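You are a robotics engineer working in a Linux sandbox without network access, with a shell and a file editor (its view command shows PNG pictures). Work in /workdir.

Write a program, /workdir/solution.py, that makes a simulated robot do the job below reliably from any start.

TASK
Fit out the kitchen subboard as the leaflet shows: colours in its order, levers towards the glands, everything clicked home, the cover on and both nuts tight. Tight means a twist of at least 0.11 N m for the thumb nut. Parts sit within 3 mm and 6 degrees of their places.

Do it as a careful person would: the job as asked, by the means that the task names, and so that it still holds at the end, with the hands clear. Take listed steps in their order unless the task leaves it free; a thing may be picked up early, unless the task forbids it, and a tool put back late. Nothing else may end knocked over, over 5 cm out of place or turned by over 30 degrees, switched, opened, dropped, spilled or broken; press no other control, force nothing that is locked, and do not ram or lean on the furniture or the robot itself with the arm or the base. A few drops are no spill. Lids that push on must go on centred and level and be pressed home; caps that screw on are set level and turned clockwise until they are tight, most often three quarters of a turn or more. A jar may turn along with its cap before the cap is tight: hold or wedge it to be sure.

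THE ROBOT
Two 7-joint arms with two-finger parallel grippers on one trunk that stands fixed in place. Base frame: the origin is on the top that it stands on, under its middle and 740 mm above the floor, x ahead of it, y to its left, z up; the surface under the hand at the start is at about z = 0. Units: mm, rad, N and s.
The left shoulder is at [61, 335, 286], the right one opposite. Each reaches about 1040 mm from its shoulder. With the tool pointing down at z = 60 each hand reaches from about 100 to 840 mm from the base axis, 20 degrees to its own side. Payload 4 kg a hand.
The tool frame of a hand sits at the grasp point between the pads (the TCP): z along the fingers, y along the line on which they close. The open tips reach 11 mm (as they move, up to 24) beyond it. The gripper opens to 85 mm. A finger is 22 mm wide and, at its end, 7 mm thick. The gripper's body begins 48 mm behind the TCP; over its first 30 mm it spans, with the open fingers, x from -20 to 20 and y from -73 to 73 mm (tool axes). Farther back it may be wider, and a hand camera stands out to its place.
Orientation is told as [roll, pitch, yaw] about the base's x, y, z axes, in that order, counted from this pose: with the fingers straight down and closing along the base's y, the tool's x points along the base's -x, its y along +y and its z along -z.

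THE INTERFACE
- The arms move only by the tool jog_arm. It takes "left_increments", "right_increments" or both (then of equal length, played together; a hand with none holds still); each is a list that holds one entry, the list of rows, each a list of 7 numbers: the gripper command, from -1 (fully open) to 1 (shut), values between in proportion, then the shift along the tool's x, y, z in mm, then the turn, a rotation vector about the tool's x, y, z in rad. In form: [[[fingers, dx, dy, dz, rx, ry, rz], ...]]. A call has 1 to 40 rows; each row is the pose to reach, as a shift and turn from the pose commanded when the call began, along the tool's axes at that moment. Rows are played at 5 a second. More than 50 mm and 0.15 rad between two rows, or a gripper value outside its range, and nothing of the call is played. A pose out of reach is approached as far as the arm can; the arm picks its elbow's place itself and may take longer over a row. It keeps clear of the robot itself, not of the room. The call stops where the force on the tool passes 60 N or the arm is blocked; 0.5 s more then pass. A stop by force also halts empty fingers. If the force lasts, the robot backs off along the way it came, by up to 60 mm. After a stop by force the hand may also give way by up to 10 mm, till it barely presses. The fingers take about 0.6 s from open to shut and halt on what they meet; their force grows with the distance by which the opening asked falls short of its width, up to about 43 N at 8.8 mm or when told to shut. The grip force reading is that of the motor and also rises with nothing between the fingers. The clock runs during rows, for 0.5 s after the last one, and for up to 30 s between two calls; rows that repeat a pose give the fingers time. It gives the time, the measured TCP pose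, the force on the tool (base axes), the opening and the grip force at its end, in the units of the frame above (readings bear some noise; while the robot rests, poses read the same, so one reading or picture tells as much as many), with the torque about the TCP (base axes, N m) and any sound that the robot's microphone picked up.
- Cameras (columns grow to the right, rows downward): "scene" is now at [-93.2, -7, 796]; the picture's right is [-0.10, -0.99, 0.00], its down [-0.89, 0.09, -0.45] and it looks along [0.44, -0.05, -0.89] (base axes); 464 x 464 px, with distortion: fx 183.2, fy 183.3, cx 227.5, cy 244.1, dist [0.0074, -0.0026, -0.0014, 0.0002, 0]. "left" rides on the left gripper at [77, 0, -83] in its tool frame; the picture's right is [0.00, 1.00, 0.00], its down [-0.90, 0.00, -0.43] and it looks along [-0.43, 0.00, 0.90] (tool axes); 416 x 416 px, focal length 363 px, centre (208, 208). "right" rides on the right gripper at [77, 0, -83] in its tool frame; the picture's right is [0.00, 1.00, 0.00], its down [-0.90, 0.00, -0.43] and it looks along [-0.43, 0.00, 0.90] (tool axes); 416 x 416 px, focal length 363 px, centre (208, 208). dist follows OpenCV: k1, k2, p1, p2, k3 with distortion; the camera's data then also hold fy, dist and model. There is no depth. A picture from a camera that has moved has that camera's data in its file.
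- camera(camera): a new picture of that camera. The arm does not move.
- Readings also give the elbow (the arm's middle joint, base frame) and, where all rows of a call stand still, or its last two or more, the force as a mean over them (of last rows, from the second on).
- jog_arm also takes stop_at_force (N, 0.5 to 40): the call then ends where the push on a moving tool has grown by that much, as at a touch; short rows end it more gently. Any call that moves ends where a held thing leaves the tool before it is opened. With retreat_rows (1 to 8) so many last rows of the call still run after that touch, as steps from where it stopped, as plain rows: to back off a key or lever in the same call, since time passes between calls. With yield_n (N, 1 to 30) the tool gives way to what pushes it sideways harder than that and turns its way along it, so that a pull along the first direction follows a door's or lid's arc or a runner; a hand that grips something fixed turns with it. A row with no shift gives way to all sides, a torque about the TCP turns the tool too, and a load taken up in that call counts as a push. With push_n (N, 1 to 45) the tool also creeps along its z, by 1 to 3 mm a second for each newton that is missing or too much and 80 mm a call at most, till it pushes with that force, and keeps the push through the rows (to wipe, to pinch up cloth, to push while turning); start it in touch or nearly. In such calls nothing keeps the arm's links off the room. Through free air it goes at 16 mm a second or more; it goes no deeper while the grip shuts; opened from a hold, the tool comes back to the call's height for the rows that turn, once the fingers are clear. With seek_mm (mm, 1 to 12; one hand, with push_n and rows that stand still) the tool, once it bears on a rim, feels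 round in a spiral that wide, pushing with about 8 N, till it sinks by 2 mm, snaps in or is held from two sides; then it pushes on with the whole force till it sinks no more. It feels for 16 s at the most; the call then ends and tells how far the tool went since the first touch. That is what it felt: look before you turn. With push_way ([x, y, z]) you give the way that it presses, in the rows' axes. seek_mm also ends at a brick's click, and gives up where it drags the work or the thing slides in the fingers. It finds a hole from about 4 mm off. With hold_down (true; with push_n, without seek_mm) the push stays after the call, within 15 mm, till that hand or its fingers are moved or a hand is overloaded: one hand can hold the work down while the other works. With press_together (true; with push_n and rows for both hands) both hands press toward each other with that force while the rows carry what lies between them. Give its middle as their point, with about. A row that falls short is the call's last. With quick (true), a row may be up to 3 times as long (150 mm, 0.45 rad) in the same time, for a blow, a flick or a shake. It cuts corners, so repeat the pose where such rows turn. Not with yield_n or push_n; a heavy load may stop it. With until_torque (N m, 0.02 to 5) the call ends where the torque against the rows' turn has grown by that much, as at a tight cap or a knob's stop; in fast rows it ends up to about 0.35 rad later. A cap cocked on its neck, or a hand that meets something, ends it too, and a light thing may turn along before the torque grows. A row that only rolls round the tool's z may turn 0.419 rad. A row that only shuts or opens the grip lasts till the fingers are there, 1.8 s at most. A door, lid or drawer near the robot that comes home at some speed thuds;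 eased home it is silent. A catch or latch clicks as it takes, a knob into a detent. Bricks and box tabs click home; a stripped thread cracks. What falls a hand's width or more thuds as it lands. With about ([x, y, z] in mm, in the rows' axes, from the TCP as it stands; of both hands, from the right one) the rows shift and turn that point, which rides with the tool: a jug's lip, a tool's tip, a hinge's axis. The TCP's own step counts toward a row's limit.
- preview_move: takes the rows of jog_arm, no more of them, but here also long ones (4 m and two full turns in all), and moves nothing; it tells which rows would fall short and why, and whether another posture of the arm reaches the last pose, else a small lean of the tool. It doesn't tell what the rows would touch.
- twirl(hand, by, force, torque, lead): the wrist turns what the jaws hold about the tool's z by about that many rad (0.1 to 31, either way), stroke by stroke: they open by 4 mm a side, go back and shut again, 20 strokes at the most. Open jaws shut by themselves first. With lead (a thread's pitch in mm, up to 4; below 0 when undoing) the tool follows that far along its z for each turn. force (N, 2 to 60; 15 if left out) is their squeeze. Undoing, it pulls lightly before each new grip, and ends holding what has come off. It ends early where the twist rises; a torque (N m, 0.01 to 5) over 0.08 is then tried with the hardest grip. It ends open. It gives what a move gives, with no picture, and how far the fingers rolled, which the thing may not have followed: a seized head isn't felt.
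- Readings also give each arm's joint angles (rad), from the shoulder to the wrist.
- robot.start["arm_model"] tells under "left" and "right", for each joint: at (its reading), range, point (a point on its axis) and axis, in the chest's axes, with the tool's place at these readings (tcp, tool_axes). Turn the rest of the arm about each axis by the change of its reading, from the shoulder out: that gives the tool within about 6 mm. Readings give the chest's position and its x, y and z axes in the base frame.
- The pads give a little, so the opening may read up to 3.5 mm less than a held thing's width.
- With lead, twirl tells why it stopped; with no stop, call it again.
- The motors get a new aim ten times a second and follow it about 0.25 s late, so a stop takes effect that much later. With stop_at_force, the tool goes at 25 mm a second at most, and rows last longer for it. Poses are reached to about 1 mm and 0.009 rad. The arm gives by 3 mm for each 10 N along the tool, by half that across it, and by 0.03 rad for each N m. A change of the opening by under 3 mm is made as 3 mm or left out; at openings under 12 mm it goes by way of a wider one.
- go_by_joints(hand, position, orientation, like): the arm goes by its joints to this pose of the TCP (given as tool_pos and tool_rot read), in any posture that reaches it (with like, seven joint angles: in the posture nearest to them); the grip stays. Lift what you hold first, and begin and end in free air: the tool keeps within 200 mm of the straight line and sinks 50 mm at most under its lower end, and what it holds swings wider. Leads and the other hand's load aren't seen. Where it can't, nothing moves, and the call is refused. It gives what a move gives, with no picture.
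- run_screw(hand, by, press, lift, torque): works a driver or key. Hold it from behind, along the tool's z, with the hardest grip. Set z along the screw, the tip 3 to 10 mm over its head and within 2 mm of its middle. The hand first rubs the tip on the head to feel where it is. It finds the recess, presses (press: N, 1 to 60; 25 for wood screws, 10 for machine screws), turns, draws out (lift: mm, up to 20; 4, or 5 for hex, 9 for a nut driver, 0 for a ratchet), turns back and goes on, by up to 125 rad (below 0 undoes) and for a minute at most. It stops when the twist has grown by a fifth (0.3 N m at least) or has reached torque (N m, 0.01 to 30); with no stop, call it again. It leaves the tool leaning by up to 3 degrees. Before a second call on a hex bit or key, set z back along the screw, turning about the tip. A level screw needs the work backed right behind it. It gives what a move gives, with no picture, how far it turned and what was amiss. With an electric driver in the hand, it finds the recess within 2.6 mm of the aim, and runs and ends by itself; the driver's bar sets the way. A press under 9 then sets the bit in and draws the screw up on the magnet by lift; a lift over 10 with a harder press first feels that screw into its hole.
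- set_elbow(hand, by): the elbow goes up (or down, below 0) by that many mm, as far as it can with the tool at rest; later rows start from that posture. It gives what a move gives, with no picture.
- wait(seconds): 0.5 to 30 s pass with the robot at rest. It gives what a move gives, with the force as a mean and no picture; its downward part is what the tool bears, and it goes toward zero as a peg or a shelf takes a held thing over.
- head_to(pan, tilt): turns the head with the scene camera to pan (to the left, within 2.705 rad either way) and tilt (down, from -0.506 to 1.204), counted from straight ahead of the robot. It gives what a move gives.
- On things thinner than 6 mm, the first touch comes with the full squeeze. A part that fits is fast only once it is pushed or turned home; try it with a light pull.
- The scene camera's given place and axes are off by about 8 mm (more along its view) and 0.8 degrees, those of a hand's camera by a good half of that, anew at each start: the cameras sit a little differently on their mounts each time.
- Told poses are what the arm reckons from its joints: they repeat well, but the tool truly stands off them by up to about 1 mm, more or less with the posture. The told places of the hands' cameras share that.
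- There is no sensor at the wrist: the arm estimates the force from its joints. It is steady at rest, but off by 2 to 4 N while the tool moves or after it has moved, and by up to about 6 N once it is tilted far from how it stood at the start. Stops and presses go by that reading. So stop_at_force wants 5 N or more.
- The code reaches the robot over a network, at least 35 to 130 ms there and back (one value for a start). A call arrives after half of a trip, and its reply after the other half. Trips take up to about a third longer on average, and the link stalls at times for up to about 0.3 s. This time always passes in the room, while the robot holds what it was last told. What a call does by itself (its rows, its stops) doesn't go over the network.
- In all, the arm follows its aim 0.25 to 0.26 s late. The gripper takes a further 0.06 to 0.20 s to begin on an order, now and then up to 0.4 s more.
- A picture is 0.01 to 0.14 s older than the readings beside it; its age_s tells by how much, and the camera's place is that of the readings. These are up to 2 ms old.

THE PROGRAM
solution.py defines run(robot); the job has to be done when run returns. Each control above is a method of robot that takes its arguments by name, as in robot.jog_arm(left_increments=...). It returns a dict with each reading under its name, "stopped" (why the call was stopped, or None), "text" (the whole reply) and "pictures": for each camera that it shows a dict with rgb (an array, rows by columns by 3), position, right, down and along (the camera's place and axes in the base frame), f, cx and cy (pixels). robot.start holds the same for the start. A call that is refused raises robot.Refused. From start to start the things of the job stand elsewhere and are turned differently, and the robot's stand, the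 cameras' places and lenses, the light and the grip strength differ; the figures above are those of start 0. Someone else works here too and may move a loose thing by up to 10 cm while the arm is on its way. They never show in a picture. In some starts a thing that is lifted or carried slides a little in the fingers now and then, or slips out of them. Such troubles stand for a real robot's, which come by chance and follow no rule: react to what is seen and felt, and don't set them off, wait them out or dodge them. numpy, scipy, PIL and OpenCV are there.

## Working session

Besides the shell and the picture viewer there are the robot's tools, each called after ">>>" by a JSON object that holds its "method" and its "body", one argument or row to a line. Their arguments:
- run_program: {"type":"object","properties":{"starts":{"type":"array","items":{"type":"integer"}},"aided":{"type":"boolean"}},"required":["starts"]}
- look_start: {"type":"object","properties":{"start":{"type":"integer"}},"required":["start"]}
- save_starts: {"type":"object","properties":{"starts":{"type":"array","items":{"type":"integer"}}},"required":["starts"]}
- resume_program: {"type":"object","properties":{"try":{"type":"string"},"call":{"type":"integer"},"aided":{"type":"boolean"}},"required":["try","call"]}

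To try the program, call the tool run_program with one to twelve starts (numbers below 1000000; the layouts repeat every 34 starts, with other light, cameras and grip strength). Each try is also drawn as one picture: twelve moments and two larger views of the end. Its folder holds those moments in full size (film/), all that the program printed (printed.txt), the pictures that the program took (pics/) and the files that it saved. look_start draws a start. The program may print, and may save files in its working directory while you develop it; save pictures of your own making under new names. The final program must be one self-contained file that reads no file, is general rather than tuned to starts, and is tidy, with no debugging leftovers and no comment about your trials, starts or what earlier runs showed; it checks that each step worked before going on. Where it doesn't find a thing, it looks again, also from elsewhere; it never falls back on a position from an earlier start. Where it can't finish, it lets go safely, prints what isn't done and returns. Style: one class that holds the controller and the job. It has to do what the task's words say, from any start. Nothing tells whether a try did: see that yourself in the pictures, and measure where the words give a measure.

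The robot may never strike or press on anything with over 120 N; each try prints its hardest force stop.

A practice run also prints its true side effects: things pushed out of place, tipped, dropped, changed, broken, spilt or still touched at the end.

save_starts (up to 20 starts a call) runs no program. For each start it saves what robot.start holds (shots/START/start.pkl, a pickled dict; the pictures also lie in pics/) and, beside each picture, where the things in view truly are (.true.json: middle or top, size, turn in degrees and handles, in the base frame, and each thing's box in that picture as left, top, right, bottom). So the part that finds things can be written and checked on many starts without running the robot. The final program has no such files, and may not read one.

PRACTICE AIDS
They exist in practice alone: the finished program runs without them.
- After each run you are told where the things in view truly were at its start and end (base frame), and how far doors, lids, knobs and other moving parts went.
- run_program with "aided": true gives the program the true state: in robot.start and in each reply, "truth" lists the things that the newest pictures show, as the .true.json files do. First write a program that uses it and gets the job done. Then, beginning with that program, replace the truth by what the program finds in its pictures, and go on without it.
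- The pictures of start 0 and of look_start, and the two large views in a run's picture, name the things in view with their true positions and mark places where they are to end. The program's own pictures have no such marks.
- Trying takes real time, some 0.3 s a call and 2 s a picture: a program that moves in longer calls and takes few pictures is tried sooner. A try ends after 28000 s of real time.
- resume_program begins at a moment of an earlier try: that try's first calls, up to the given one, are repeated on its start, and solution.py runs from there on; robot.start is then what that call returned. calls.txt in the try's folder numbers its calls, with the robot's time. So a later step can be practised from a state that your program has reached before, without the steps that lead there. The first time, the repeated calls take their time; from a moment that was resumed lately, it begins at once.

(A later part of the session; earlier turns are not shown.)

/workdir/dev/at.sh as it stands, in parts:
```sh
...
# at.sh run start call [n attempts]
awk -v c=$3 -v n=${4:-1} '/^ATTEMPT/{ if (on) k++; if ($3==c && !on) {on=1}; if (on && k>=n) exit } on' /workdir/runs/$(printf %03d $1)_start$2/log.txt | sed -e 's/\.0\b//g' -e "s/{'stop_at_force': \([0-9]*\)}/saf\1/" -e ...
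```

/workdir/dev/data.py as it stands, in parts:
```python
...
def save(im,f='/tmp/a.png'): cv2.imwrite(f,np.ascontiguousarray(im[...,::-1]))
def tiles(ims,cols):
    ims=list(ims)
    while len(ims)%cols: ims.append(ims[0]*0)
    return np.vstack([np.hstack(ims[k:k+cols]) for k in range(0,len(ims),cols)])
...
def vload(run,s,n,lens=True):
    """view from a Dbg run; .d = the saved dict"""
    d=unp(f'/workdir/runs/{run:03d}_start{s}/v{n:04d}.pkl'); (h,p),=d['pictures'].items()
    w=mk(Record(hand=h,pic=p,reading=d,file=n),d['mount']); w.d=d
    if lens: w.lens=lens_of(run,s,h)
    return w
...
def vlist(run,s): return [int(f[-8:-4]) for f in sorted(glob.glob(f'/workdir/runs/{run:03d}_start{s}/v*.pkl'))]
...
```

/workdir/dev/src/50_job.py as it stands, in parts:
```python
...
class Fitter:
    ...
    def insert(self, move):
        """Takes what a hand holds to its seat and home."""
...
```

```bash
cd /workdir; cat runs/024_start115/log.txt | sed -e 's/\.0\b//g' -e "s/{'stop_at_force': \([0-9]*\)}/saf\1/" -e "s/ {'dq': [0-9.]*}//" -e 's/, /,/g' -e 's/  */ /g' -e 's/stopped=stopped in row.*/STOP/' | grep -v " go_ \|chest axes" | cut -c1-140 | head -190
```

```text
ATTEMPT call 508 step 15 yellow breaker t1111 cpu 2
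 PICK left yellow breaker@[209.5,625.2,37.8] yaw-116 up[0,0,1] s0.58 w45 tilt 0>0 cost 11 open 61 SEAT
 511 picture left
 again yellow breaker@[209.6,625.5,37.7] yaw-116 up[0,0,1] s0.58 shift [0.1,0.3,-0.1]
 512 t1121 l jog 2r [0,0,0] -> [207.4,620.9,126.6] F [1,0,0] w 60.9
 513 t1124 l jog 5r [0.4,0.2,53.7] saf10 -> [207.5,621.7,73.4] F [2,-1,2] w 60.9
 514 t1126 l jog 2r [0,0,0] -> [207.6,621.9,73.5] F [2,0,2] w 44.8
 515 picture left
 truth-est (tool) [-0,-0.6,-0.2] tilt 0 est 0.3
 measure shift [-0.04,-0.09,0.01] turn [0,-0,-0] support 0.44
 516 t1128 l jog 7r [-0.3,0.4,-105] -> [207.9,621.1,178.3] F [-0,2,0] w 44.8
 519 picture left
 truth-est (tool) [0.8,0.4,-0.4] tilt 0 est 0.1
 measure shift [0,-0,0] turn [-0,-0,-0] support 0.47
 enclosure [0.8,-0.54,-0.03] [-0,0,-0.04]
 520 t1140 l jog 5r [-1.1,-1,89.6] saf10 -> [326.1,193.6,88.9] F [1,0,1] w 44.8
 521 picture left
 truth-est (tool) [1,-0,0.2] tilt 0 est 0.1
 measure shift [0,0,0] turn [0,0,-0] support 0.3
 enclosure [0.6,-0.26,0] [0,-0,-0.03]
 settle [2.9,-1.1,0.1] [-0.1,-0,0.1]
 522 t1142 l jog 2r [2.9,1,0.1] saf10 -> [327.1,196.3,88.5] F [0,0,1] w 44.8
 523 t1143 l jog 2r [0.2,-0,9.7] saf7 -> [327.3,195.9,81.5] F [2,0,2] w 44.8 STOP
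 over [0.61,0.14,0.71] [-0.1,-0,0.1]
 524 t1146 l jog 9r [0,0,0] {'push_n': 15} -> [327.4,195.5,81.2] F [-0,1,15] w 44.8
 over [1.13,0.16,0.43] [-0.1,0.2,-0]
 525 t1148 l jog 9r [0,0,0] {'push_n': 25} -> [326.9,196,80.2] F [-3,2,24] w 44.8 heard=snap
 over [0.78,-0.21,-0.58] [0,0.1,0.1]
 526 t1149 l jog 2r [0,0,-6.5] -> [326.9,196,80.2] F [-0,0,8] w 44.8
 527 t1150 l jog 2r [0,0,-2.2] -> [326.9,196,80.2] F [1,-0,3] w 44.8
 over [0.78,-0.21,-0.58] [0,0.1,0.1]
 528 t1152 l jog 2r [0,0,0] -> [326.9,196,80.2] F [2,-0,-0] w 52.1
 529 t1153 l jog 4r [1.5,0.5,-47] -> [328.1,197.7,126.7] F [2,-0,-1] w 52.1
 530 t1154 l jog 2r [0,0,0] -> [328.2,197.7,126.7] F [2,-0,-1] w 84.7
 531 picture left
ATTEMPT call 531 step 16 end bracket t1154 cpu 5
 PICK left end bracket@[438,774.4,4.9] yaw-13 up[1,-0,-0] s0.60 w29 tilt 0>0 cost 35 open 45 to [523,-30,7]
 534 picture left
 again end bracket@[437.7,773.1,4.9] yaw-17 up[1,-0,-0] s0.62 shift [-0.3,-1.4,-0]
 535 t1167 l jog 2r [0,0,0] -> [438.9,776.4,128.3] F [0,1,1] w 44.8
 536 t1172 l jog 6r [-1.3,-0.8,102] saf10 -> [439.9,775.1,27.1] F [1,0,1] w 44.8
 537 t1174 l jog 2r [0,0,0] -> [440.1,775.1,27.3] F [1,0,2] w 28.7
 538 picture left
 truth-est (tool) [0.2,0.4,0.1] tilt 90 est 90
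 measure shift [0.28,-0.09,0] turn [-0,-0,-0] support 0.36
 539 t1176 l jog 7r [0.4,-0.3,-104.6] -> [439.3,774.5,131.4] F [1,0,0] w 28.7
 542 picture left
 truth-est (tool) [-1.2,-0.9,-0.5] tilt 90 est 89.7
 measure shift [-0,-0,0] turn [0,-0,-0] support 0.2
 543 t1189 l jog 7r [-1.5,0.4,95.5] saf10 -> [504.7,-38.6,35.7] F [1,0,1] w 28.7
 544 t1190 l jog 2r [0.2,-0.2,16.1] saf7 -> [505.8,-39.6,27] F [2,-0,0] w 28.7 STOP
 over [-2.24,-0.7,0.17] [0.2,0.1,0.1]
 545 t1191 l jog 2r [0,0,0] -> [505.8,-39.6,26.9] F [2,0,0] w 44.8
 546 t1193 l jog 5r [-0.5,-0,-102] -> [505.6,-38.7,129.4] F [2,-1,1] w 44.8
ATTEMPT call 546 step 16 end bracket t1193 cpu 11
 PICK left end bracket@[508.2,-38.4,5] yaw30 up[1,0,0] s1.00 w52 tilt 60>30 cost 50 open 68 SEAT
 547 t1194 l jog 2r [0,0,0] -> [505.6,-38.7,129.1] F [2,-1,0] w 84.7
 550 picture left
 again end bracket@[507.6,-38.2,5] yaw2 up[1,0,0] s1.00 shift [-0.6,0.2,-0]
 551 t1206 l jog 2r [0,0,0] -> [456.1,-68,124.7] F [1,0,0] w 68.9
 552 t1212 l jog 7r [-69.4,0,85.4] saf10 -> [490.3,-48.1,22.1] F [2,0,-1] w 68.9
 553 t1214 l jog 2r [0,0,0] -> [490.3,-48.3,22.3] F [2,0,-1] w 52.1
 554 picture left
 truth-est (tool) [0.1,0.4,1.3] tilt 90 est 90
 measure shift [0.47,-0.06,0] turn [0,-0,-0] support 0.39
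 555 t1216 l jog 7r [90.8,0.1,-52.5] -> [490.4,-48.6,127.1] F [3,0,1] w 52.1
 558 picture left
 truth-est (tool) [-2.3,-0.6,1.4] tilt 1 est 0.3
 measure shift [0,0,0] turn [-0,0,-0] support 0.37
 enclosure [-0.2,0.56,0.01] [-0,-0,-0.08]
 559 t1231 l jog 5r [44.4,-0.1,78.2] saf10 -> [327.8,168.2,52.2] F [0,-1,-0] w 52.1
 560 picture left
 truth-est (tool) [-1.7,-0.1,1.1] tilt 1 est 0.3
 measure shift [0,-0,-0] turn [0,0,-0] support 0.41
 enclosure [0.42,-0.09,-0.03] [0,0.01,0.01]
 settle [1.9,0.5,-0] [0.1,0,0.1]
 561 t1233 l jog 2r [-1.7,0.5,0.9] saf10 -> [327.8,168.3,52.5] F [0,-4,0] w 52.1
 settle [2,0.2,0.2] [-0.3,-0.2,0.1]
 562 t1234 l jog 2r [-1.4,0.5,1.1] saf10 -> [327.4,168.2,52.7] F [0,-7,-0] w 52.1
 563 t1235 l jog 2r [3.5,0.1,10] saf7 -> [327.3,168.3,49.7] F [2,-0,1] w 52.1 STOP
 over [1.86,0.01,5.44] [-0.1,-0.1,-0.2]
 564 t1237 l jog 9r [0,0,0] {'push_n': 15} -> [326.8,168.1,43.9] F [-2,0,14] w 52.1 heard=snap
 over [2.34,-0.78,-0.29] [-0.5,0.1,-0.2]
 565 t1238 l jog 2r [-1.9,0,-3.4] -> [326.8,168.2,43.9] F [-1,-0,4] w 52.1
 over [2.24,-0.78,-0.29] [-0.5,0.1,-0.2]
 566 t1239 l jog 2r [0,0,0] -> [327.4,168.6,42.8] F [2,-0,1] w 59.5
 567 t1241 l jog 5r [-25.3,-0.2,-83.6] -> [327,149,127.3] F [1,-1,2] w 59.5
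 568 t1242 l jog 2r [0,0,0] -> [327.1,149,127.2] F [1,-0,2] w 85
 569 picture left
 571 picture left
VERIFY 571 end bracket True 1
 573 picture left
ATTEMPT call 573 step 17 cover t1250 cpu 14
 PICK left cover@[258.7,-117.1,22.9] yaw76 up[0,0,1] s0.64 w10 tilt 0>0 cost 5 open 26 SEAT
 576 picture left
 again cover@[258.1,-117.8,22.8] yaw76 up[0,0,1] s0.64 shift [-0.5,-0.7,-0.1]
 577 t1260 l jog 2r [0,0,0] -> [309.4,-129.9,130.1] F [1,0,0] w 25.5
 578 t1264 l jog 5r [0.6,0.1,70.8] saf10 -> [308.9,-130.7,59.1] F [3,0,2] w 25.5
 579 t1265 l jog 2r [0,0,0] -> [308.8,-130.5,58.8] F [2,0,1] w 11.9
 580 picture left
 truth-est (tool) [-2.5,-0.2,-0.8] tilt 0 est 0.3
 measure shift [0.82,0.06,0.01] turn [-0,-0,-0] support 0.68
 581 t1268 l jog 7r [0.2,-0.2,-105.4] -> [309.2,-130.1,164.3] F [2,0,-1] w 11.9
 583 picture left
 truth-est (tool) [-2.6,-0.1,-0.2] tilt 1 est 0.6
 measure shift [-0,0,0] turn [-0,-0,-0] support 0.51
 enclosure [0.04,-0.25,0] [-0,0,0.02]
 584 t1275 l jog 4r [-0.5,0.2,55.9] saf10 -> [379.3,301.5,109.4] F [1,0,-1] w 11.9
 585 picture left
 truth-est (tool) [-2.4,0,-0.9] tilt 0 est 0.1
 measure shift [0,0,-0] turn [-0,0,-0] support 0.54
 enclosure [0,0,0] [0,0,0]
 586 t1277 l jog 2r [-0.3,0.1,21.2] saf7 -> [378.8,299.5,89.6] F [2,-1,-1] w 11.9 STOP
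 over [-2.2,0.22,-0.77] [-0.2,0,0]
 587 t1279 l jog 9r [0,0,0] {'push_n': 15} -> [379,299.6,89] F [-2,1,14] w 11.9
 over [-2.14,0.17,-1.27] [-0,0,0]
 588 t1282 l jog 9r [0,0,0] {'push_n': 20} -> [379,299.6,89] F [-3,1,18] w 11.9
 over [-2.14,0.17,-1.27] [-0,0,0]
 589 t1283 l jog 2r [0,-0,-4.9] -> [379,299.6,89] F [-0,1,6] w 11.9
 590 t1284 l jog 2r [0,-0,-1.6] -> [378.9,299.6,89] F [1,1,1] w 11.9
 591 t1285 l jog 2r [0,0,0] -> [379.3,297.7,88.5] F [1,0,1] w 17.1
 592 t1287 l jog 4r [-4.5,0.2,-46.7] -> [378.7,304.5,134.8] F [2,0,1] w 17.1
 593 t1288 l jog 2r [0,0,0] -> [378.7,304.5,134.6] F [2,0,1] w 85
 594 picture left
ATTEMPT call 594 step 18 thumb nut t1288 cpu 16
 PICK left thumb nut@[470,212.9,7.8] yaw23 up[0,-0,1] s0.56 w25 tilt 3>3 cost 14 open 41 SEAT
 596 picture left
 again thumb nut@[470.3,211.8,7.8] yaw18 up[0,-0,1] s0.57 shift [0.3,-1.1,-0]
 597 t1296 l jog 2r [0,0,0] -> [472.7,210.7,129.3] F [1,1,1] w 40.9
 598 t1301 l jog 6r [3.5,0.8,100.2] saf10 -> [470.6,211.4,29.5] F [1,2,1] w 40.9
 599 t1302 l jog 2r [0,0,0] -> [470.5,211.4,29.6] F [2,2,2] w 25.5
 600 picture left
 truth-est (tool) [-1.6,-0.8,-0] tilt 0 est 0.1
 measure shift [0.59,-0.06,0] turn [-0,0,0] support 0.49
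 601 t1304 l jog 7r [-5.2,-0.1,-104.9] -> [471.1,211.2,135.2] F [1,1,2] w 25.5
 603 picture left
 truth-est (tool) [-1.2,-0.3,0] tilt 1 est 0.4
 measure shift [0,-0,0] turn [0,-0,0] support 0.4
 enclosure [0.13,0.04,-0] [-0,-0,0]
 604 t1310 l jog 3r [0.6,0.5,29.5] saf10 -> [262.3,416.4,105.3] F [2,0,2] w 25.5
 605 picture left
 truth-est (tool) [-1.5,-0.3,-0.4] tilt 0 est 0.3
 measure shift [0,-0,-0] turn [-0,0,-0] support 0.44
 enclosure [0.06,-0.07,0] [-0,0,0.01]
 606 t1312 l jog 2r [0.8,0,14.1] saf7 -> [263.5,416,97.2] F [2,0,2] w 24.8 STOP
 over [-0.49,-1.21,4.02] [-0.3,0.2,-0.2]
 607 t1314 l jog 9r [0,0,0] {'push_n': 15} -> [263.5,416,97.2] F [-1,-0,16] w 24.8
 over [-0.52,-1.18,4.02] [-0.3,0.2,-0.2]
 608 t1315 l jog 2r [-0.2,0,-4.4] -> [263.5,416,97.2] F [1,0,2] w 24.8
 609 t1382 l twi {'by': 31,'force': 15,'torque': 0.3,'lead': 1} -> [264.3,416,97] F [1,1,1] w 37.4 fingers rolled=17.279
 610 t1383 l jog 2r [-0,0.2,3.8] saf10 -> [264.4,415.6,92.6] F [2,1,0] w 37.4
 611 t1443 l twi {'by': 31,'force': 15,'torque': 0.3,'lead': 1} -> [263.2,415.6,94] F [1,0,-1] w 37.4 fingers rolled=12.566
 612 t1444 l jog 2r [-0,0,0.8] saf10 -> [263.3,415.4,92.9] F [-1,2,2] w 37.4
 613 t1497 l twi {'by': 31,'force': 15,'torque': 0.3,'lead': 1} -> [264.3,415.6,93.1] F [1,-1,2] w 37.4 stopped=the twist at the wrist rose 
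 614 t1498 l jog 2r [0,0,-0.1] saf10 -> [264.3,415.6,93.1] F [1,-1,2] w 37.4
 615 t1510 l twi {'by': 31,'force': 15,'torque': 0.3,'lead': 1} -> [264,415.9,93] F [2,1,2] w 38.8 stopped=the twist at the wrist rose to th
 616 t1511 l jog 2r [0,0,0] -> [264,415.9,93] F [2,1,2] w 31.8
 617 t1515 l jog 20r [0.1,1,-45.1] -> [264.7,417.1,138.3] F [2,0,1] w 31.8
 618 t1517 l jog 2r [0,0,0] -> [264.6,417.1,138.3] F [2,-0,1] w 85
 619 picture left
ATTEMPT call 619 step 19 thumb nut t1517 cpu 19
 PICK right thumb nut@[171.8,214.8,7.7] yaw11 up[-0,-0,1] s0.60 w25 tilt 0>0 cost 11 open 41 SEAT
 624 picture right
 again thumb nut@[171.5,214.7,7.7] yaw11 up[-0,-0,1] s0.60 shift [-0.3,-0.1,-0]
 625 t1532 r jog 2r [0,0,0] -> [172.2,214.5,129] F [1,1,0] w 41.3
 626 t1537 r jog 6r [-0.3,-0.2,100.1] saf10 -> [171.6,214.6,29] F [2,0,1] w 41.3
 627 t1538 r jog 2r [0,0,0] -> [171.5,214.5,29.1] F [2,0,1] w 25.5
 628 picture right
 measure shift [-0.1,-0.1,0] turn [-0,0,0] support 0.51
 629 t1540 r jog 7r [0,0.2,-105.2] -> [172.3,214.6,134.7] F [1,2,-2] w 25.5
 631 picture right
 measure shift [-0,0,0] turn [0,0,-0] support 0.48
 enclosure [0.07,-0.01,-0] [0,0,-0]
 632 t1548 r jog 3r [-0.1,0.4,29.3] saf10 -> [391.1,184.8,104.6] F [2,2,1] w 25.5
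 633 picture right
 measure shift [-0,0,-0] turn [-0,-0,-0] support 0.48
 enclosure [-0.03,0,-0] [0,0,0.02]
 634 t1550 r jog 2r [0.1,-0.1,14] saf7 -> [391.1,185.2,96.4] F [1,1,2] w 25.5 STOP
 over [-0.27,-0.29,3.83] [-0.1,-0.1,0.1]
 635 t1552 r jog 9r [0,0,0] {'push_n': 15} -> [391.1,185.2,96.3] F [-2,-4,14] w 25.5
 over [-0.25,-0.31,3.73] [-0.1,-0.1,0.1]
 636 t1553 r jog 2r [-0,0,-3.8] -> [391.1,185.2,96.3] F [-1,-2,9] w 25.5
 637 t1554 r jog 2r [-0,0,-2.5] -> [391.1,185.2,96.4] F [-0,-0,5] w 25.5
 638 t1614 r twi {'by': 31,'force': 15,'torque': 0.3,'lead': 1} -> [391.3,185.1,94.8] F [1,1,2] w 37.4 fingers rolled=13.614
 639 t1615 r jog 2r [0,0,2.2] saf10 -> [391.2,184.8,92.1] F [0,0,2] w 37.4
 640 t1687 r twi {'by': 31,'force': 15,'torque': 0.3,'lead': 1} -> [391,184.7,91.8] F [-0,1,-0] w 36.8 fingers rolled=15.708
 641 t1688 r jog 2r [-0,-0,-0.8] saf10 -> [391.1,185,92.9] F [-0,1,-0] w 36.8
 642 t1740 r twi {'by': 31,'force': 15,'torque': 0.3,'lead': 1} -> [390.7,184.7,92.1] F [0,2,1] w 37.4 stopped=the twist at the wrist rose t
 643 t1741 r jog 2r [0,-0,-0.5] saf10 -> [390.6,184.5,93.1] F [1,2,1] w 37.4
 644 t1752 r twi {'by': 31,'force': 15,'torque': 0.3,'lead': 1} -> [391,184.5,92.8] F [2,0,-0] w 39.2 stopped=the twist at the wrist rose to
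```

```bash
cd /workdir; cat dev/src/42_strays.py; cat dev/src/45_grasps.py
```

```text
# ------------------------------------------------------------------------- parts that lie askew

CELL, CELLS, LAYERS = 3, 134, 44


def from_above(view, corner, paints, world):
    """A view laid flat on the table, a pixel to the mm.

    For each pixel: its sharp edge as a vector of twice the angle, how well it agrees with a plain face
    of one of some paints, and how high its ray meets a known body.
    """
    steps = np.arange(-200, CELL * CELLS + 200)
    points = corner + grid(steps, steps, [0]).reshape(len(steps), len(steps), 3)
    pixels = np.float32(projected(view, points))
    depth = looked_up(np.minimum(view.robot, depth_map(view, world, -1)), pixels)
    known = view.camera[2, 3] * (1 - depth / np.linalg.norm(points - view.camera[:3, 3], axis=2))
    image = cv2.GaussianBlur(cv2.remap(view.colours, pixels, None, cv2.INTER_CUBIC), (0, 0), 0.6)
    dx, dy = (cv2.Sobel(image, cv2.CV_32F, k, 1 - k, scale=1 / 8) / (image[..., :1] + 30) for k in (0, 1))
    edges = ((dx + 1j * dy) ** 2).sum(2)
    strength = np.sqrt(abs(edges))
    sharp = np.clip((strength - cv2.morphologyEx(strength, cv2.MORPH_OPEN, np.ones((4, 4)))) / 0.035 - 0.15, 0, 1)
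    edges *= sharp / (abs(edges) + 1e-9)
    plain = looked_up(np.max([view.chances[paint] for paint in paints], 0), pixels) * (1 - cv2.blur(sharp, (3, 3)))
    return np.float32(np.dstack([edges.real, edges.imag, plain, np.where(within(view, pixels, 2), known, 1000)]))


def volumes_of(views, corner, paints, world):
    """For each cell of a box on the table, how well the views agree on an edge of each direction, then on
    a plain face of one of some paints, and last whether the cell is free; from 0 to 6."""
    flats, layers = [from_above(view, corner, paints, world) for view in views], []
    turns = np.exp(-1j * math.tau * np.arange(EDGE_BINS) / EDGE_BINS)
    for level in np.arange(0, CELL * LAYERS, CELL / 2):
        total, count = 0, 0.3
        for view, flat in zip(views, flats):
            scale = view.camera[2, 3] / max(view.camera[2, 3] - level, 1)
            shift = (1 - scale) * (view.camera[1::-1, 3] - corner[1::-1]) + 200
            layer = cv2.warpAffine(flat, np.c_[scale * np.eye(2), shift], (CELL * CELLS,) * 2,
                                   flags=cv2.WARP_INVERSE_MAP | cv2.INTER_LINEAR, borderValue=(0, 0, 0, 1000))
            seen = layer[..., 3:] < level + 4
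            total, count = total + layer[..., :3] * seen, count + seen
        mean = np.float32(total / np.maximum(count, 2.5))
        channels = [mean[..., :2] @ np.float32([turn.real, -turn.imag]) / 0.45 - 0.6 for turn in turns]
        layers.append([cv2.dilate(channel, np.ones((5, 5)))[::CELL, ::CELL] for channel in channels]
                      + [1.5 * mean[::CELL, ::CELL, 2] ** 2])
    volumes = maximum_filter1d(np.array(layers), 5, 0)[::2].transpose(1, 2, 3, 0)
    cells = corner + CELL * grid(np.arange(CELLS), np.arange(CELLS), np.arange(LAYERS))
    room = np.concatenate([gaps(world, some, 5) for some in np.array_split(cells, 40)])
    volumes = np.vstack([volumes.reshape(len(volumes), -1) * np.where(room > 3.5, 1, 0.3 * (room > -2)), room > -2])
    return np.uint8(6 * np.clip(volumes, 0, 1) + 0.5)


def leaning_ups(model):
    """The directions in a model that may point up when it lies askew."""
    if model is NUT:
        return [np.array([math.sin(angle), 0, math.cos(angle)]) for angle in np.linspace(0, math.pi, 13)]
    slopes = np.tan(np.arange(-4, 5) * min(math.pi / 16, 11 / model.radius))
    faces = [(0, 1)] if model is COVER else [(0, 1), (0, -1), (1, 1), (2, 1)]
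    faces += [(1, -1), (2, -1)] * (model.folds == 1)
    return [side * np.roll(up, turn) / np.linalg.norm(up) for turn, side in faces for up in grid(slopes, slopes, [1])
            if turn or model.folds == 1 or tuple(up[:2]) >= (0, 0)]


def stray_guesses(views, middle, model, tint, world):
    """Scores and poses of any tilt and height at which a model matches some views near a place, best first."""
    corner = (middle - CELL * CELLS / 2) * (1, 1, 0)
    paints = {WHITE} if model.radius > 50 else {tint if paint == TINT else paint for paint in model.body.paints}
    volumes = volumes_of(views, corner, paints - {OTHER, STEEL}, world)
    strides, guesses = np.array([CELLS * LAYERS, LAYERS, 1]), []
    margin = math.ceil(2 * model.radius / CELL + 1) * strides.sum()
    volumes, size = np.pad(volumes, ((0, 0), (margin, margin))), volumes.shape[1]
    for up in leaning_ups(model):
        template = template_of(model, up)
        some = np.linspace(0, len(template.edges) - 1, 28).astype(int)
        faces = np.resize(max(template.patches.values(), key=len, default=template.edges), (8, 3))
        outline = moved(template.frame, 0.9 * (model.outline - model.middle) + model.middle)
        feet = outline[(outline @ grid((-1, 1), (-1, 1), [-2]).T).argmax(0)]
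        points = np.vstack([template.edges[some], faces, feet])
        levels = np.tile(np.arange(LAYERS) * CELL < CELL * LAYERS - points[:, 2].max(), CELLS ** 2)
        for yaw in template.yaws:
            turn = turned(Z, yaw)
            bins = edge_bin(moved(turn, template.ways[some])[:, 1::-1] * (-1, 1))
            starts = margin + np.int64(np.round(moved(turn, points) / CELL)) @ strides
            scores = np.zeros(size, np.uint8)
            for channel, start in zip([*bins, *[-2] * 8, *[-1] * 4], starts):
                scores += volumes[channel, start:start + size]
            scores *= levels
            best = scores.argmax()
            place = corner + CELL * np.array(np.unravel_index(best, (CELLS, CELLS, LAYERS)))
            guesses.append((scores[best] / 240, pose(place) @ turn @ template.frame))
    return sorted(guesses, key=lambda guess: -guess[0])


def is_refuted(views, thing, world):
    """Whether several views have a thing's place in sight and don't show it lying so."""
    points = moved(thing.pose, thing.shape.outline)
    views = [view for view in views if in_sight(view, points, world).mean() > 0.6]
    return len(views) > 2 and likeness(views, thing.template, thing.pose, world)[0] < 0.15


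def strays_in(views, middle, part, world):
    """The poses of any tilt and height in which a part may lie near a place, the likeliest first."""
    model, tried, things = part.shape, [], []

    def distinct(frame, other):
        return (math.dist(moved(frame, model.middle), moved(other, model.middle)) > 12
                or min(apart(frame @ turn, other)[1] for turn in model.symmetries) > 0.35)

    for promise, frame in stray_guesses(views, middle, model, part.tint, world)[:1500]:
        if len(tried) < 60 and all(distinct(frame, other) for other in tried):
            tried.append(frame)
            frame = fitted(views, model, frame, (5, 3.5, 2.5, 1.5, 1), TUMBLED, world)
            gap = gaps(world, moved(frame, np.vstack([model.edges[0], model.body.centres])), 12).min()
            template = template_of(model, frame[2, :3])
            score, tint = likeness(views, template, frame, world)
            score *= promise * math.exp(-(max(abs(gap) - 1.5, 0) / 3) ** 2) * (1 if tint in (None, part.tint) else 0.6)
            things.append(Record(shape=model, tint=part.tint, template=template, pose=frame, score=score,
                                 inspected=score > 0.25, stray=True))
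    return sorted(things, key=lambda thing: -thing.score)


# ---------------------------------------------------------------------------------------- grasps

HOVER_HEIGHT, TRAVEL_HEIGHT, RELEASE_HEIGHT = 105.0, 90.0, 2.0
MOST_TILT, MOST_SEATING_TILT = math.radians(64), math.radians(31)


def grasps_of(model):
    """All ways to pinch a model: tool poses in its frame, the widths held, and costs for poor holds."""
    angles = np.radians(np.r_[np.arange(0, 360, 7.5), grid([0, 90, 180, 270], [-3, 3]).sum(1)])
    offsets, depths = grid((0, -2, 2, -4.5, 4.5, -8, 8, -14, 14, -20, 20), (6, 7.5, 9, 11, 13.5, 16.5, 22, 30)).T
    poses, widths, costs = [], [], []
    for (axis, limits), angle in itertools.product(model.grips, angles):
        sides, centre = np.ptp(limits, axis=1), limits.mean(1)
        width, tip = sides[axis], tip_reach(sides[axis])
        frame = pose(centre)
        frame[:3, :3] = np.roll(np.eye(3), axis - 1, 0)
        frame = frame @ turned(Y, angle)
        shares = [[0] if k == axis else np.linspace(-0.475, 0.475, 20) for k in range(3)]
        across, _, along = (grid(*shares) * sides @ frame[:3, :3]).T
        under = abs(across - offsets[:, None]) < 11
        ends = np.where(under, along, 1000).min(1) + depths
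        touched = under & (along < ends[:, None]) & (along > ends[:, None] - 37)
        areas = touched.mean(1) * sides.prod() / width
        tools = frame @ np.array([pose((offset, 0, end - tip)) for offset, end in zip(offsets, ends)])
        probes = np.vstack([grid((-11, 0, 11), (-width / 2 - 5, width / 2 + 5), [tip]), grid((-20, 0, 20), [0], [-48])])
        probes = probes @ tools[:, :3, :3].transpose(0, 2, 1) + tools[:, None, :3, 3]
        clear = gaps(model.body, probes.reshape(-1, 3), 3).reshape(len(tools), -1).min(1) > 1.4
        lever = abs(touched @ across / (touched.sum(1) + 1e-6) - (model.middle - centre) @ frame[:3, 0])
        cost = 900 / (areas + 1) + 0.12 * lever + 0.25 * abs(offsets) + 0.06 * width
        good = clear & (areas > 26)
        for turn, flip in itertools.product(model.symmetries[:(model.folds + 1) // 2], (0, math.pi)):
            poses.append(turn @ tools[good] @ turned(Z, flip))
            widths.append(np.full(good.sum(), round(width)))
            costs.append(cost[good])
    return Record(poses=np.concatenate(poses), widths=np.concatenate(widths), costs=np.concatenate(costs))


GRASPS = {model.name: grasps_of(model) for model in KINDS}


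def rough_grasps(thing):
    """Ways to pinch a thing across its corners, just as it lies. It will turn in the fingers."""
    model, rows = thing.shape, []
    points = grid(*(np.linspace(low, high, 11) for low, high in zip(model.low, model.high)))
    points = np.vstack([points[gaps(model.body, points, 1) < 0.1], model.outline])
    offsets, depths = grid(np.linspace(-1, 1, 9) * min(model.radius, 36), (5, 8, 12, 18)).T
    for lean_x, lean_y, yaw in grid((-0.4, -0.2, 0, 0.2, 0.4), (-0.4, 0, 0.4), np.arange(24) * math.tau / 24):
        frame = inverse(thing.pose) @ pose(middle_of(thing), yaw * Z) @ pose(turn=(lean_x, lean_y, 0)) @ TOOL_DOWN
        across, closing, along = moved(inverse(frame), points).T
        under = abs(across - offsets[:, None]) < 11
        ends = np.where(under, along, 1000).min(1) + depths
        highs, lows, upper_highs, upper_lows = (
            np.where(under & (along < ends[:, None] - back), side * closing, -1000).max(1)
            for back in (0, 3) for side in (1, -1))
        widths, wedges = highs + lows, highs + lows - upper_highs - upper_lows
        costs = 5 * wedges + 0.4 * abs(offsets) + 60 / depths + 0.2 * widths + 20 * (1 - abs(frame[:3, 1]).max())
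        for k in np.nonzero((widths > 7) & (widths < 68) & (wedges < 3))[0]:
            place = (offsets[k], (highs[k] - lows[k]) / 2, ends[k] - tip_reach(0.7 * widths[k]))
            rows.append((frame @ pose(place), math.ceil(widths[k]), costs[k]))
    return Record(**dict(zip(("poses", "widths", "costs"), map(np.array, zip(*rows)))))


def some_of(grasps, index):
    return Record(**{name: values[index] for name, values in vars(grasps).items()})


def only(grasp, width, cost=0.0):
    return Record(poses=grasp[None], widths=np.array([width]), costs=np.array([cost]))


def tilts_over_table(frame, grasps):
    """How far the tool leans in each grasp of a thing; infinite where the hand would meet the table."""
    tools = frame @ grasps.poses
    tilts = np.arccos(np.clip(-tools[:, 2, 2], -1, 1))
    for width in np.unique(grasps.widths):
        some = np.nonzero((grasps.widths == width) & (tilts < MOST_TILT))[0]
        lowest = (tools[some, 2, :3] @ hand_model(int(width)).sparse.T).min(1) + tools[some, 2, 3]
        tilts[some[lowest < 1.1]] = np.inf
    return np.where(tilts < MOST_TILT, tilts, np.inf)


def way_out(start, back, points):
    """Poses that lead a hand back along its fingers, and then up till all its points may hover."""
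    behind = start @ pose(-back * Z)
    return [start, behind, pose(max(HOVER_HEIGHT - moved(behind, points)[:, 2].min(), 0) * Z) @ behind]


def clearance(scene, tools, opening, load=None):
    """The least gap between a scene and a hand at some poses; below zero if it or its load touches."""
    hand, least = hand_model(round(opening)), 6.0
    for tool in tools:
        least = min(least, gaps(scene.body, moved(tool, hand.points), 6).min())
        if least > 0:
            local = moved(inverse(tool), scene.points)
            near = (abs(local[:, :2]) < 110).all(1) & (local[:, 2] < 35)
            least = min(least, (gaps(hand.body, local[near], 18) - scene.margins[near]).min(initial=6))
        if least > 0 and load is not None and gaps(scene.bare, moved(tool, load), 1).min() < -1.5:
            least = -1
        if least <= 0:
            break
    return least


def is_cramped(scene, tool, width):
    """A quick test: whether the corners of a shut hand's fingers already touch a scene."""
    return gaps(scene.body, moved(tool, hand_model(round(width)).corners), 1).min() <= 0


def is_snug(model, grasp, width):
    """Whether a hand would touch a thing anywhere but with its pads, as it shuts on it."""
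    return gaps(model.body, moved(grasp, hand_model(round(width) + 5).points), 2).min() < 1.2


def clear_way(hand, scene, ways, opening, load=None):
    """The first of some ways that an arm can follow without touching, and the gap along it."""
    for way in ways:
        tools = way[:1] + [tool for leg in zip(way, way[1:]) for tool in between(*leg, 24)]
        if roomy(hand, np.array(tools), scene.around[hand]).all():
            if (gap := clearance(scene, tools, opening, load)) > 0:
                return way, gap
    return None, 0


def access(hand, scene, model, frame, grasp, width, step=None):
    """How a hand gets to and from a thing's pose, empty and loaded; None if it can't.

    With a step, the pose is that step's seat.
    """
    tool, load = frame @ grasp, moved(inverse(grasp), model.outline)
    if clearance(scene, [tool], width) <= 0:
        return None
    points = np.vstack([hand_model(round(width)).sparse, load])
    if step:
        entry = pose(step.aside * frame[:3, 0] * np.sign(frame[:3, 0] @ scene.rail) + step.entry * Z) @ tool
        loaded, gap = clear_way(hand, scene, [[tool] + way_out(entry, 0, points)], width)
    else:
        ways = (way_out(pose(6 * Z) @ tool, back, points) for back in (0, 45, 110))
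        loaded, gap = clear_way(hand, scene, ways, width, load)
    for spare, cost in ((7, 0),) if step else ((16, 0), (11, 1), (7.5, 3)):
        ways = (way_out(tool, back, hand_model(round(width)).sparse) for back in (45, 110))
        empty, room = clear_way(hand, scene, ways, width + spare) if loaded else (None, 0)
        if empty:
            return Record(frame=frame, tool=tool, opening=width + spare, empty=empty, loaded=loaded,
                          cost=cost + 6 * math.exp(-min(gap, room) / 1.5))
    return None
```

```bash
cd /workdir; tail -n +71 dev/data.py; grep -n "DROP\|TROUBLE\|SEARCH\|hunt\|FOUND" runs/020_start39/log.txt | tail -22 | cut -c1-220; echo; grep -n "DROP\|TROUBLE\|SEARCH\|hunt\|FOUND" runs/020_start43/log.txt | tail -22 | cut -c1-220; echo;  grep -n "DROP\|TROUBLE\|SEARCH\|hunt\|FOUND" runs/020_start37/log.txt | tail -22 | cut -c1-220
```

```text
def of_view(w):
    f=Fitter.__new__(Fitter); f.enclosure,f.leaflet,f.loose,f.seated,f.last_seen=w.d['enc'],w.d['leaf'],w.d['loose'],w.d['seated'],[]; return f
def r1(v, n=1): return np.round(np.array(v, float), n).tolist()
def told(t):
    m = middle_of(t); return f"{name_of(t)}@{r1(m)} yaw{math.degrees(math.atan2(t.pose[1,0],t.pose[0,0])):.0f} up{r1(t.pose[2,:3],0)} s{getattr(t,'score',0):.2f}"
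1174:  hunted ['thumb nut@[399.3, -233.4, 14.8] yaw-88 up[1.0, 0.0, -0.0] s0.17'] weak [] cpu 419
1191:  hunt [211.0, -224.0, 200.0] cpu 444
1202:  hunted ['thumb nut@[399.3, -233.4, 14.8] yaw-88 up[1.0, 0.0, -0.0] s0.17'] weak [] cpu 500
1229:  hunt [100.0, -209.0, 105.0] cpu 534
1240:  hunted ['thumb nut@[399.3, -233.4, 14.8] yaw-88 up[1.0, 0.0, -0.0] s0.17'] weak [] cpu 582
1273:  hunt [201.0, -247.0, 166.0] cpu 610
1284:  hunted ['thumb nut@[399.3, -233.4, 14.8] yaw-88 up[1.0, 0.0, -0.0] s0.17'] weak [] cpu 666
1285:FOUND 68 views ['thumb nut@[399.3, -233.4, 14.8] yaw-88 up[1.0, 0.0, -0.0] s0.17 STRAY'] missing ['cover']
1286:TROUBLE no cover was found
1287:SEARCH call 876 ['cover'] []
1294:  hunt [327.0, -100.0, -0.0] cpu 676
1305:  hunted ['thumb nut@[399.3, -233.4, 14.8] yaw-88 up[1.0, 0.0, -0.0] s0.17'] weak [] cpu 732
1322:  hunt [361.0, -117.0, 9.0] cpu 760
1345:  hunted ['thumb nut@[399.3, -233.4, 14.8] yaw-88 up[1.0, 0.0, -0.0] s0.17'] weak [] cpu 817
1363:  hunt [372.0, -95.0, -37.0] cpu 826
1376:  hunted ['thumb nut@[399.3, -233.4, 14.8] yaw-88 up[1.0, 0.0, -0.0] s0.17'] weak [] cpu 875
1405:  hunt [258.0, -134.0, 16.0] cpu 921
1421:  hunted ['thumb nut@[399.3, -233.4, 14.8] yaw-88 up[1.0, 0.0, -0.0] s0.17'] weak [] cpu 974
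1446:  hunt [226.0, -121.0, -16.0] cpu 1029
1457:  hunted ['thumb nut@[399.3, -233.4, 14.8] yaw-88 up[1.0, 0.0, -0.0] s0.17'] weak [] cpu 1077
1458:FOUND 68 views ['thumb nut@[176.2, -230.9, 8.0] yaw-3 up[-0.0, -0.0, 1.0] s0.36'] missing ['cover']
1459:TROUBLE no cover was found

552:FOUND 29 views ['gland@[239.1, -321.0, 19.8] yaw90 up[0.0, 0.0, 1.0] s0.19 STRAY'] missing []
554:TROUBLE no way to take hold of the gland was found
555:SEARCH call 382 ['gland'] [[239.0, -321.0, 20.0]]
562:  hunt [239.0, -321.0, 20.0] cpu 354
573:  hunted [] weak ['gland@[250.0, -423.6, 26.0] yaw-91 up[0.0, 1.0, -0.0] s0.15'] cpu 379
593:FOUND 16 views ['gland@[250.0, -423.6, 26.0] yaw-91 up[0.0, 1.0, -0.0] s0.15 STRAY'] missing []
595:TROUBLE no way to take hold of the gland was found
596:SEARCH call 417 ['gland'] [[250.0, -424.0, 26.0]]
603:  hunt [250.0, -424.0, 26.0] cpu 421
614:  hunted [] weak ['gland@[253.5, -433.2, 19.6] yaw-0 up[-0.0, -0.0, 1.0] s0.13'] cpu 449
635:FOUND 16 views ['gland@[253.5, -433.2, 19.6] yaw-0 up[-0.0, -0.0, 1.0] s0.13 STRAY'] missing []
637:TROUBLE no way to take hold of the gland was found
638:SEARCH call 453 ['gland'] [[253.0, -433.0, 20.0]]
645:  hunt [253.0, -433.0, 20.0] cpu 484
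656:  hunted [] weak ['gland@[238.4, -279.3, 20.0] yaw90 up[-0.0, 0.0, 1.0] s0.15'] cpu 511
674:FOUND 16 views ['gland@[238.4, -279.3, 20.0] yaw90 up[-0.0, 0.0, 1.0] s0.15 STRAY'] missing []
676:TROUBLE no way to take hold of the gland was found
677:SEARCH call 486 ['gland'] [[238.0, -279.0, 20.0]]
684:  hunt [238.0, -279.0, 20.0] cpu 559
695:  hunted [] weak ['gland@[254.1, -428.2, 24.5] yaw3 up[0.0, -1.0, -1.0] s0.17'] cpu 586
714:FOUND 16 views ['gland@[254.1, -428.2, 24.5] yaw3 up[0.0, -1.0, -1.0] s0.17 STRAY'] missing []
725:TROUBLE the fingers missed the gland

1245:FOUND 16 views ['end bracket@[497.3, 31.3, 15.2] yaw173 up[1.0, 0.0, 1.0] s0.22 STRAY'] missing []
1247:TROUBLE no way to take hold of the end bracket was found
1248:SEARCH call 850 ['end bracket'] [[497.0, 31.0, 15.0]]
1255:  hunt [497.0, 31.0, 15.0] cpu 710
1266:  hunted [] weak ['end bracket@[497.5, 31.1, 15.4] yaw173 up[1.0, 0.0, 1.0] s0.21'] cpu 745
1284:FOUND 16 views ['end bracket@[497.5, 31.1, 15.4] yaw173 up[1.0, 0.0, 1.0] s0.21 STRAY'] missing []
1286:TROUBLE no way to take hold of the end bracket was found
1287:SEARCH call 883 ['end bracket'] [[497.0, 31.0, 15.0]]
1294:  hunt [497.0, 31.0, 15.0] cpu 788
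1305:  hunted [] weak ['end bracket@[497.3, 31.2, 15.6] yaw174 up[1.0, -0.0, 1.0] s0.24'] cpu 820
1324:FOUND 16 views ['end bracket@[497.3, 31.2, 15.6] yaw174 up[1.0, -0.0, 1.0] s0.24 STRAY'] missing []
1326:TROUBLE no way to take hold of the end bracket was found
1327:SEARCH call 917 ['end bracket'] [[497.0, 31.0, 16.0]]
1334:  hunt [497.0, 31.0, 16.0] cpu 860
1345:  hunted [] weak ['end bracket@[497.4, 31.1, 15.6] yaw173 up[1.0, 0.0, 1.0] s0.20'] cpu 894
1363:FOUND 16 views ['end bracket@[497.4, 31.1, 15.6] yaw173 up[1.0, 0.0, 1.0] s0.20 STRAY'] missing []
1365:TROUBLE no way to take hold of the end bracket was found
1366:SEARCH call 950 ['end bracket'] [[497.0, 31.0, 16.0]]
1373:  hunt [497.0, 31.0, 16.0] cpu 938
1384:  hunted [] weak ['end bracket@[497.3, 31.2, 15.4] yaw174 up[1.0, -0.0, 1.0] s0.24'] cpu 970
1403:FOUND 16 views ['end bracket@[497.3, 31.2, 15.4] yaw174 up[1.0, -0.0, 1.0] s0.24 STRAY'] missing []
1405:TROUBLE no way to take hold of the end bracket was found
```

```bash
cd /workdir; export OMP_NUM_THREADS=1; grep -n "DROP" runs/020_start{39,43,37}/log.txt | tail -20 | cut -c1-100; cat > /tmp/t.py <<'E'
import sys; sys.path.insert(0,'/workdir/dev')
from data import *
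ims=[]
for s,ns in ((39,[n for n in vlist(20,39) if n>880][3:7]),(43,[n for n in vlist(20,43) if n>424][1:5]),(37,[n for n in vlist(20,37) if n>856][:4])):
    print(s,ns)
    for n in ns:
        w=vload(20,s,n,False); ims.append((255*(w.rgb/255.)**.8).astype('uint8'))
save(tiles(ims,4))
E
python /tmp/t.py
```

```text
runs/020_start39/log.txt:119:DROP 80 blue bar
runs/020_start39/log.txt:821:DROP 525 yellow breaker
runs/020_start39/log.txt:997:DROP 640 end bracket
runs/020_start39/log.txt:1117:DROP 720 cover
runs/020_start43/log.txt:270:DROP 176 gland
runs/020_start37/log.txt:285:DROP 183 gland
runs/020_start37/log.txt:503:DROP 332 red module
runs/020_start37/log.txt:745:DROP 489 blue breaker
runs/020_start37/log.txt:995:DROP 651 yellow breaker
runs/020_start37/log.txt:1158:DROP 778 end bracket
39 [888, 890, 892, 894]
43 [427, 429, 431, 433]
37 [858, 860, 862, 864]
```

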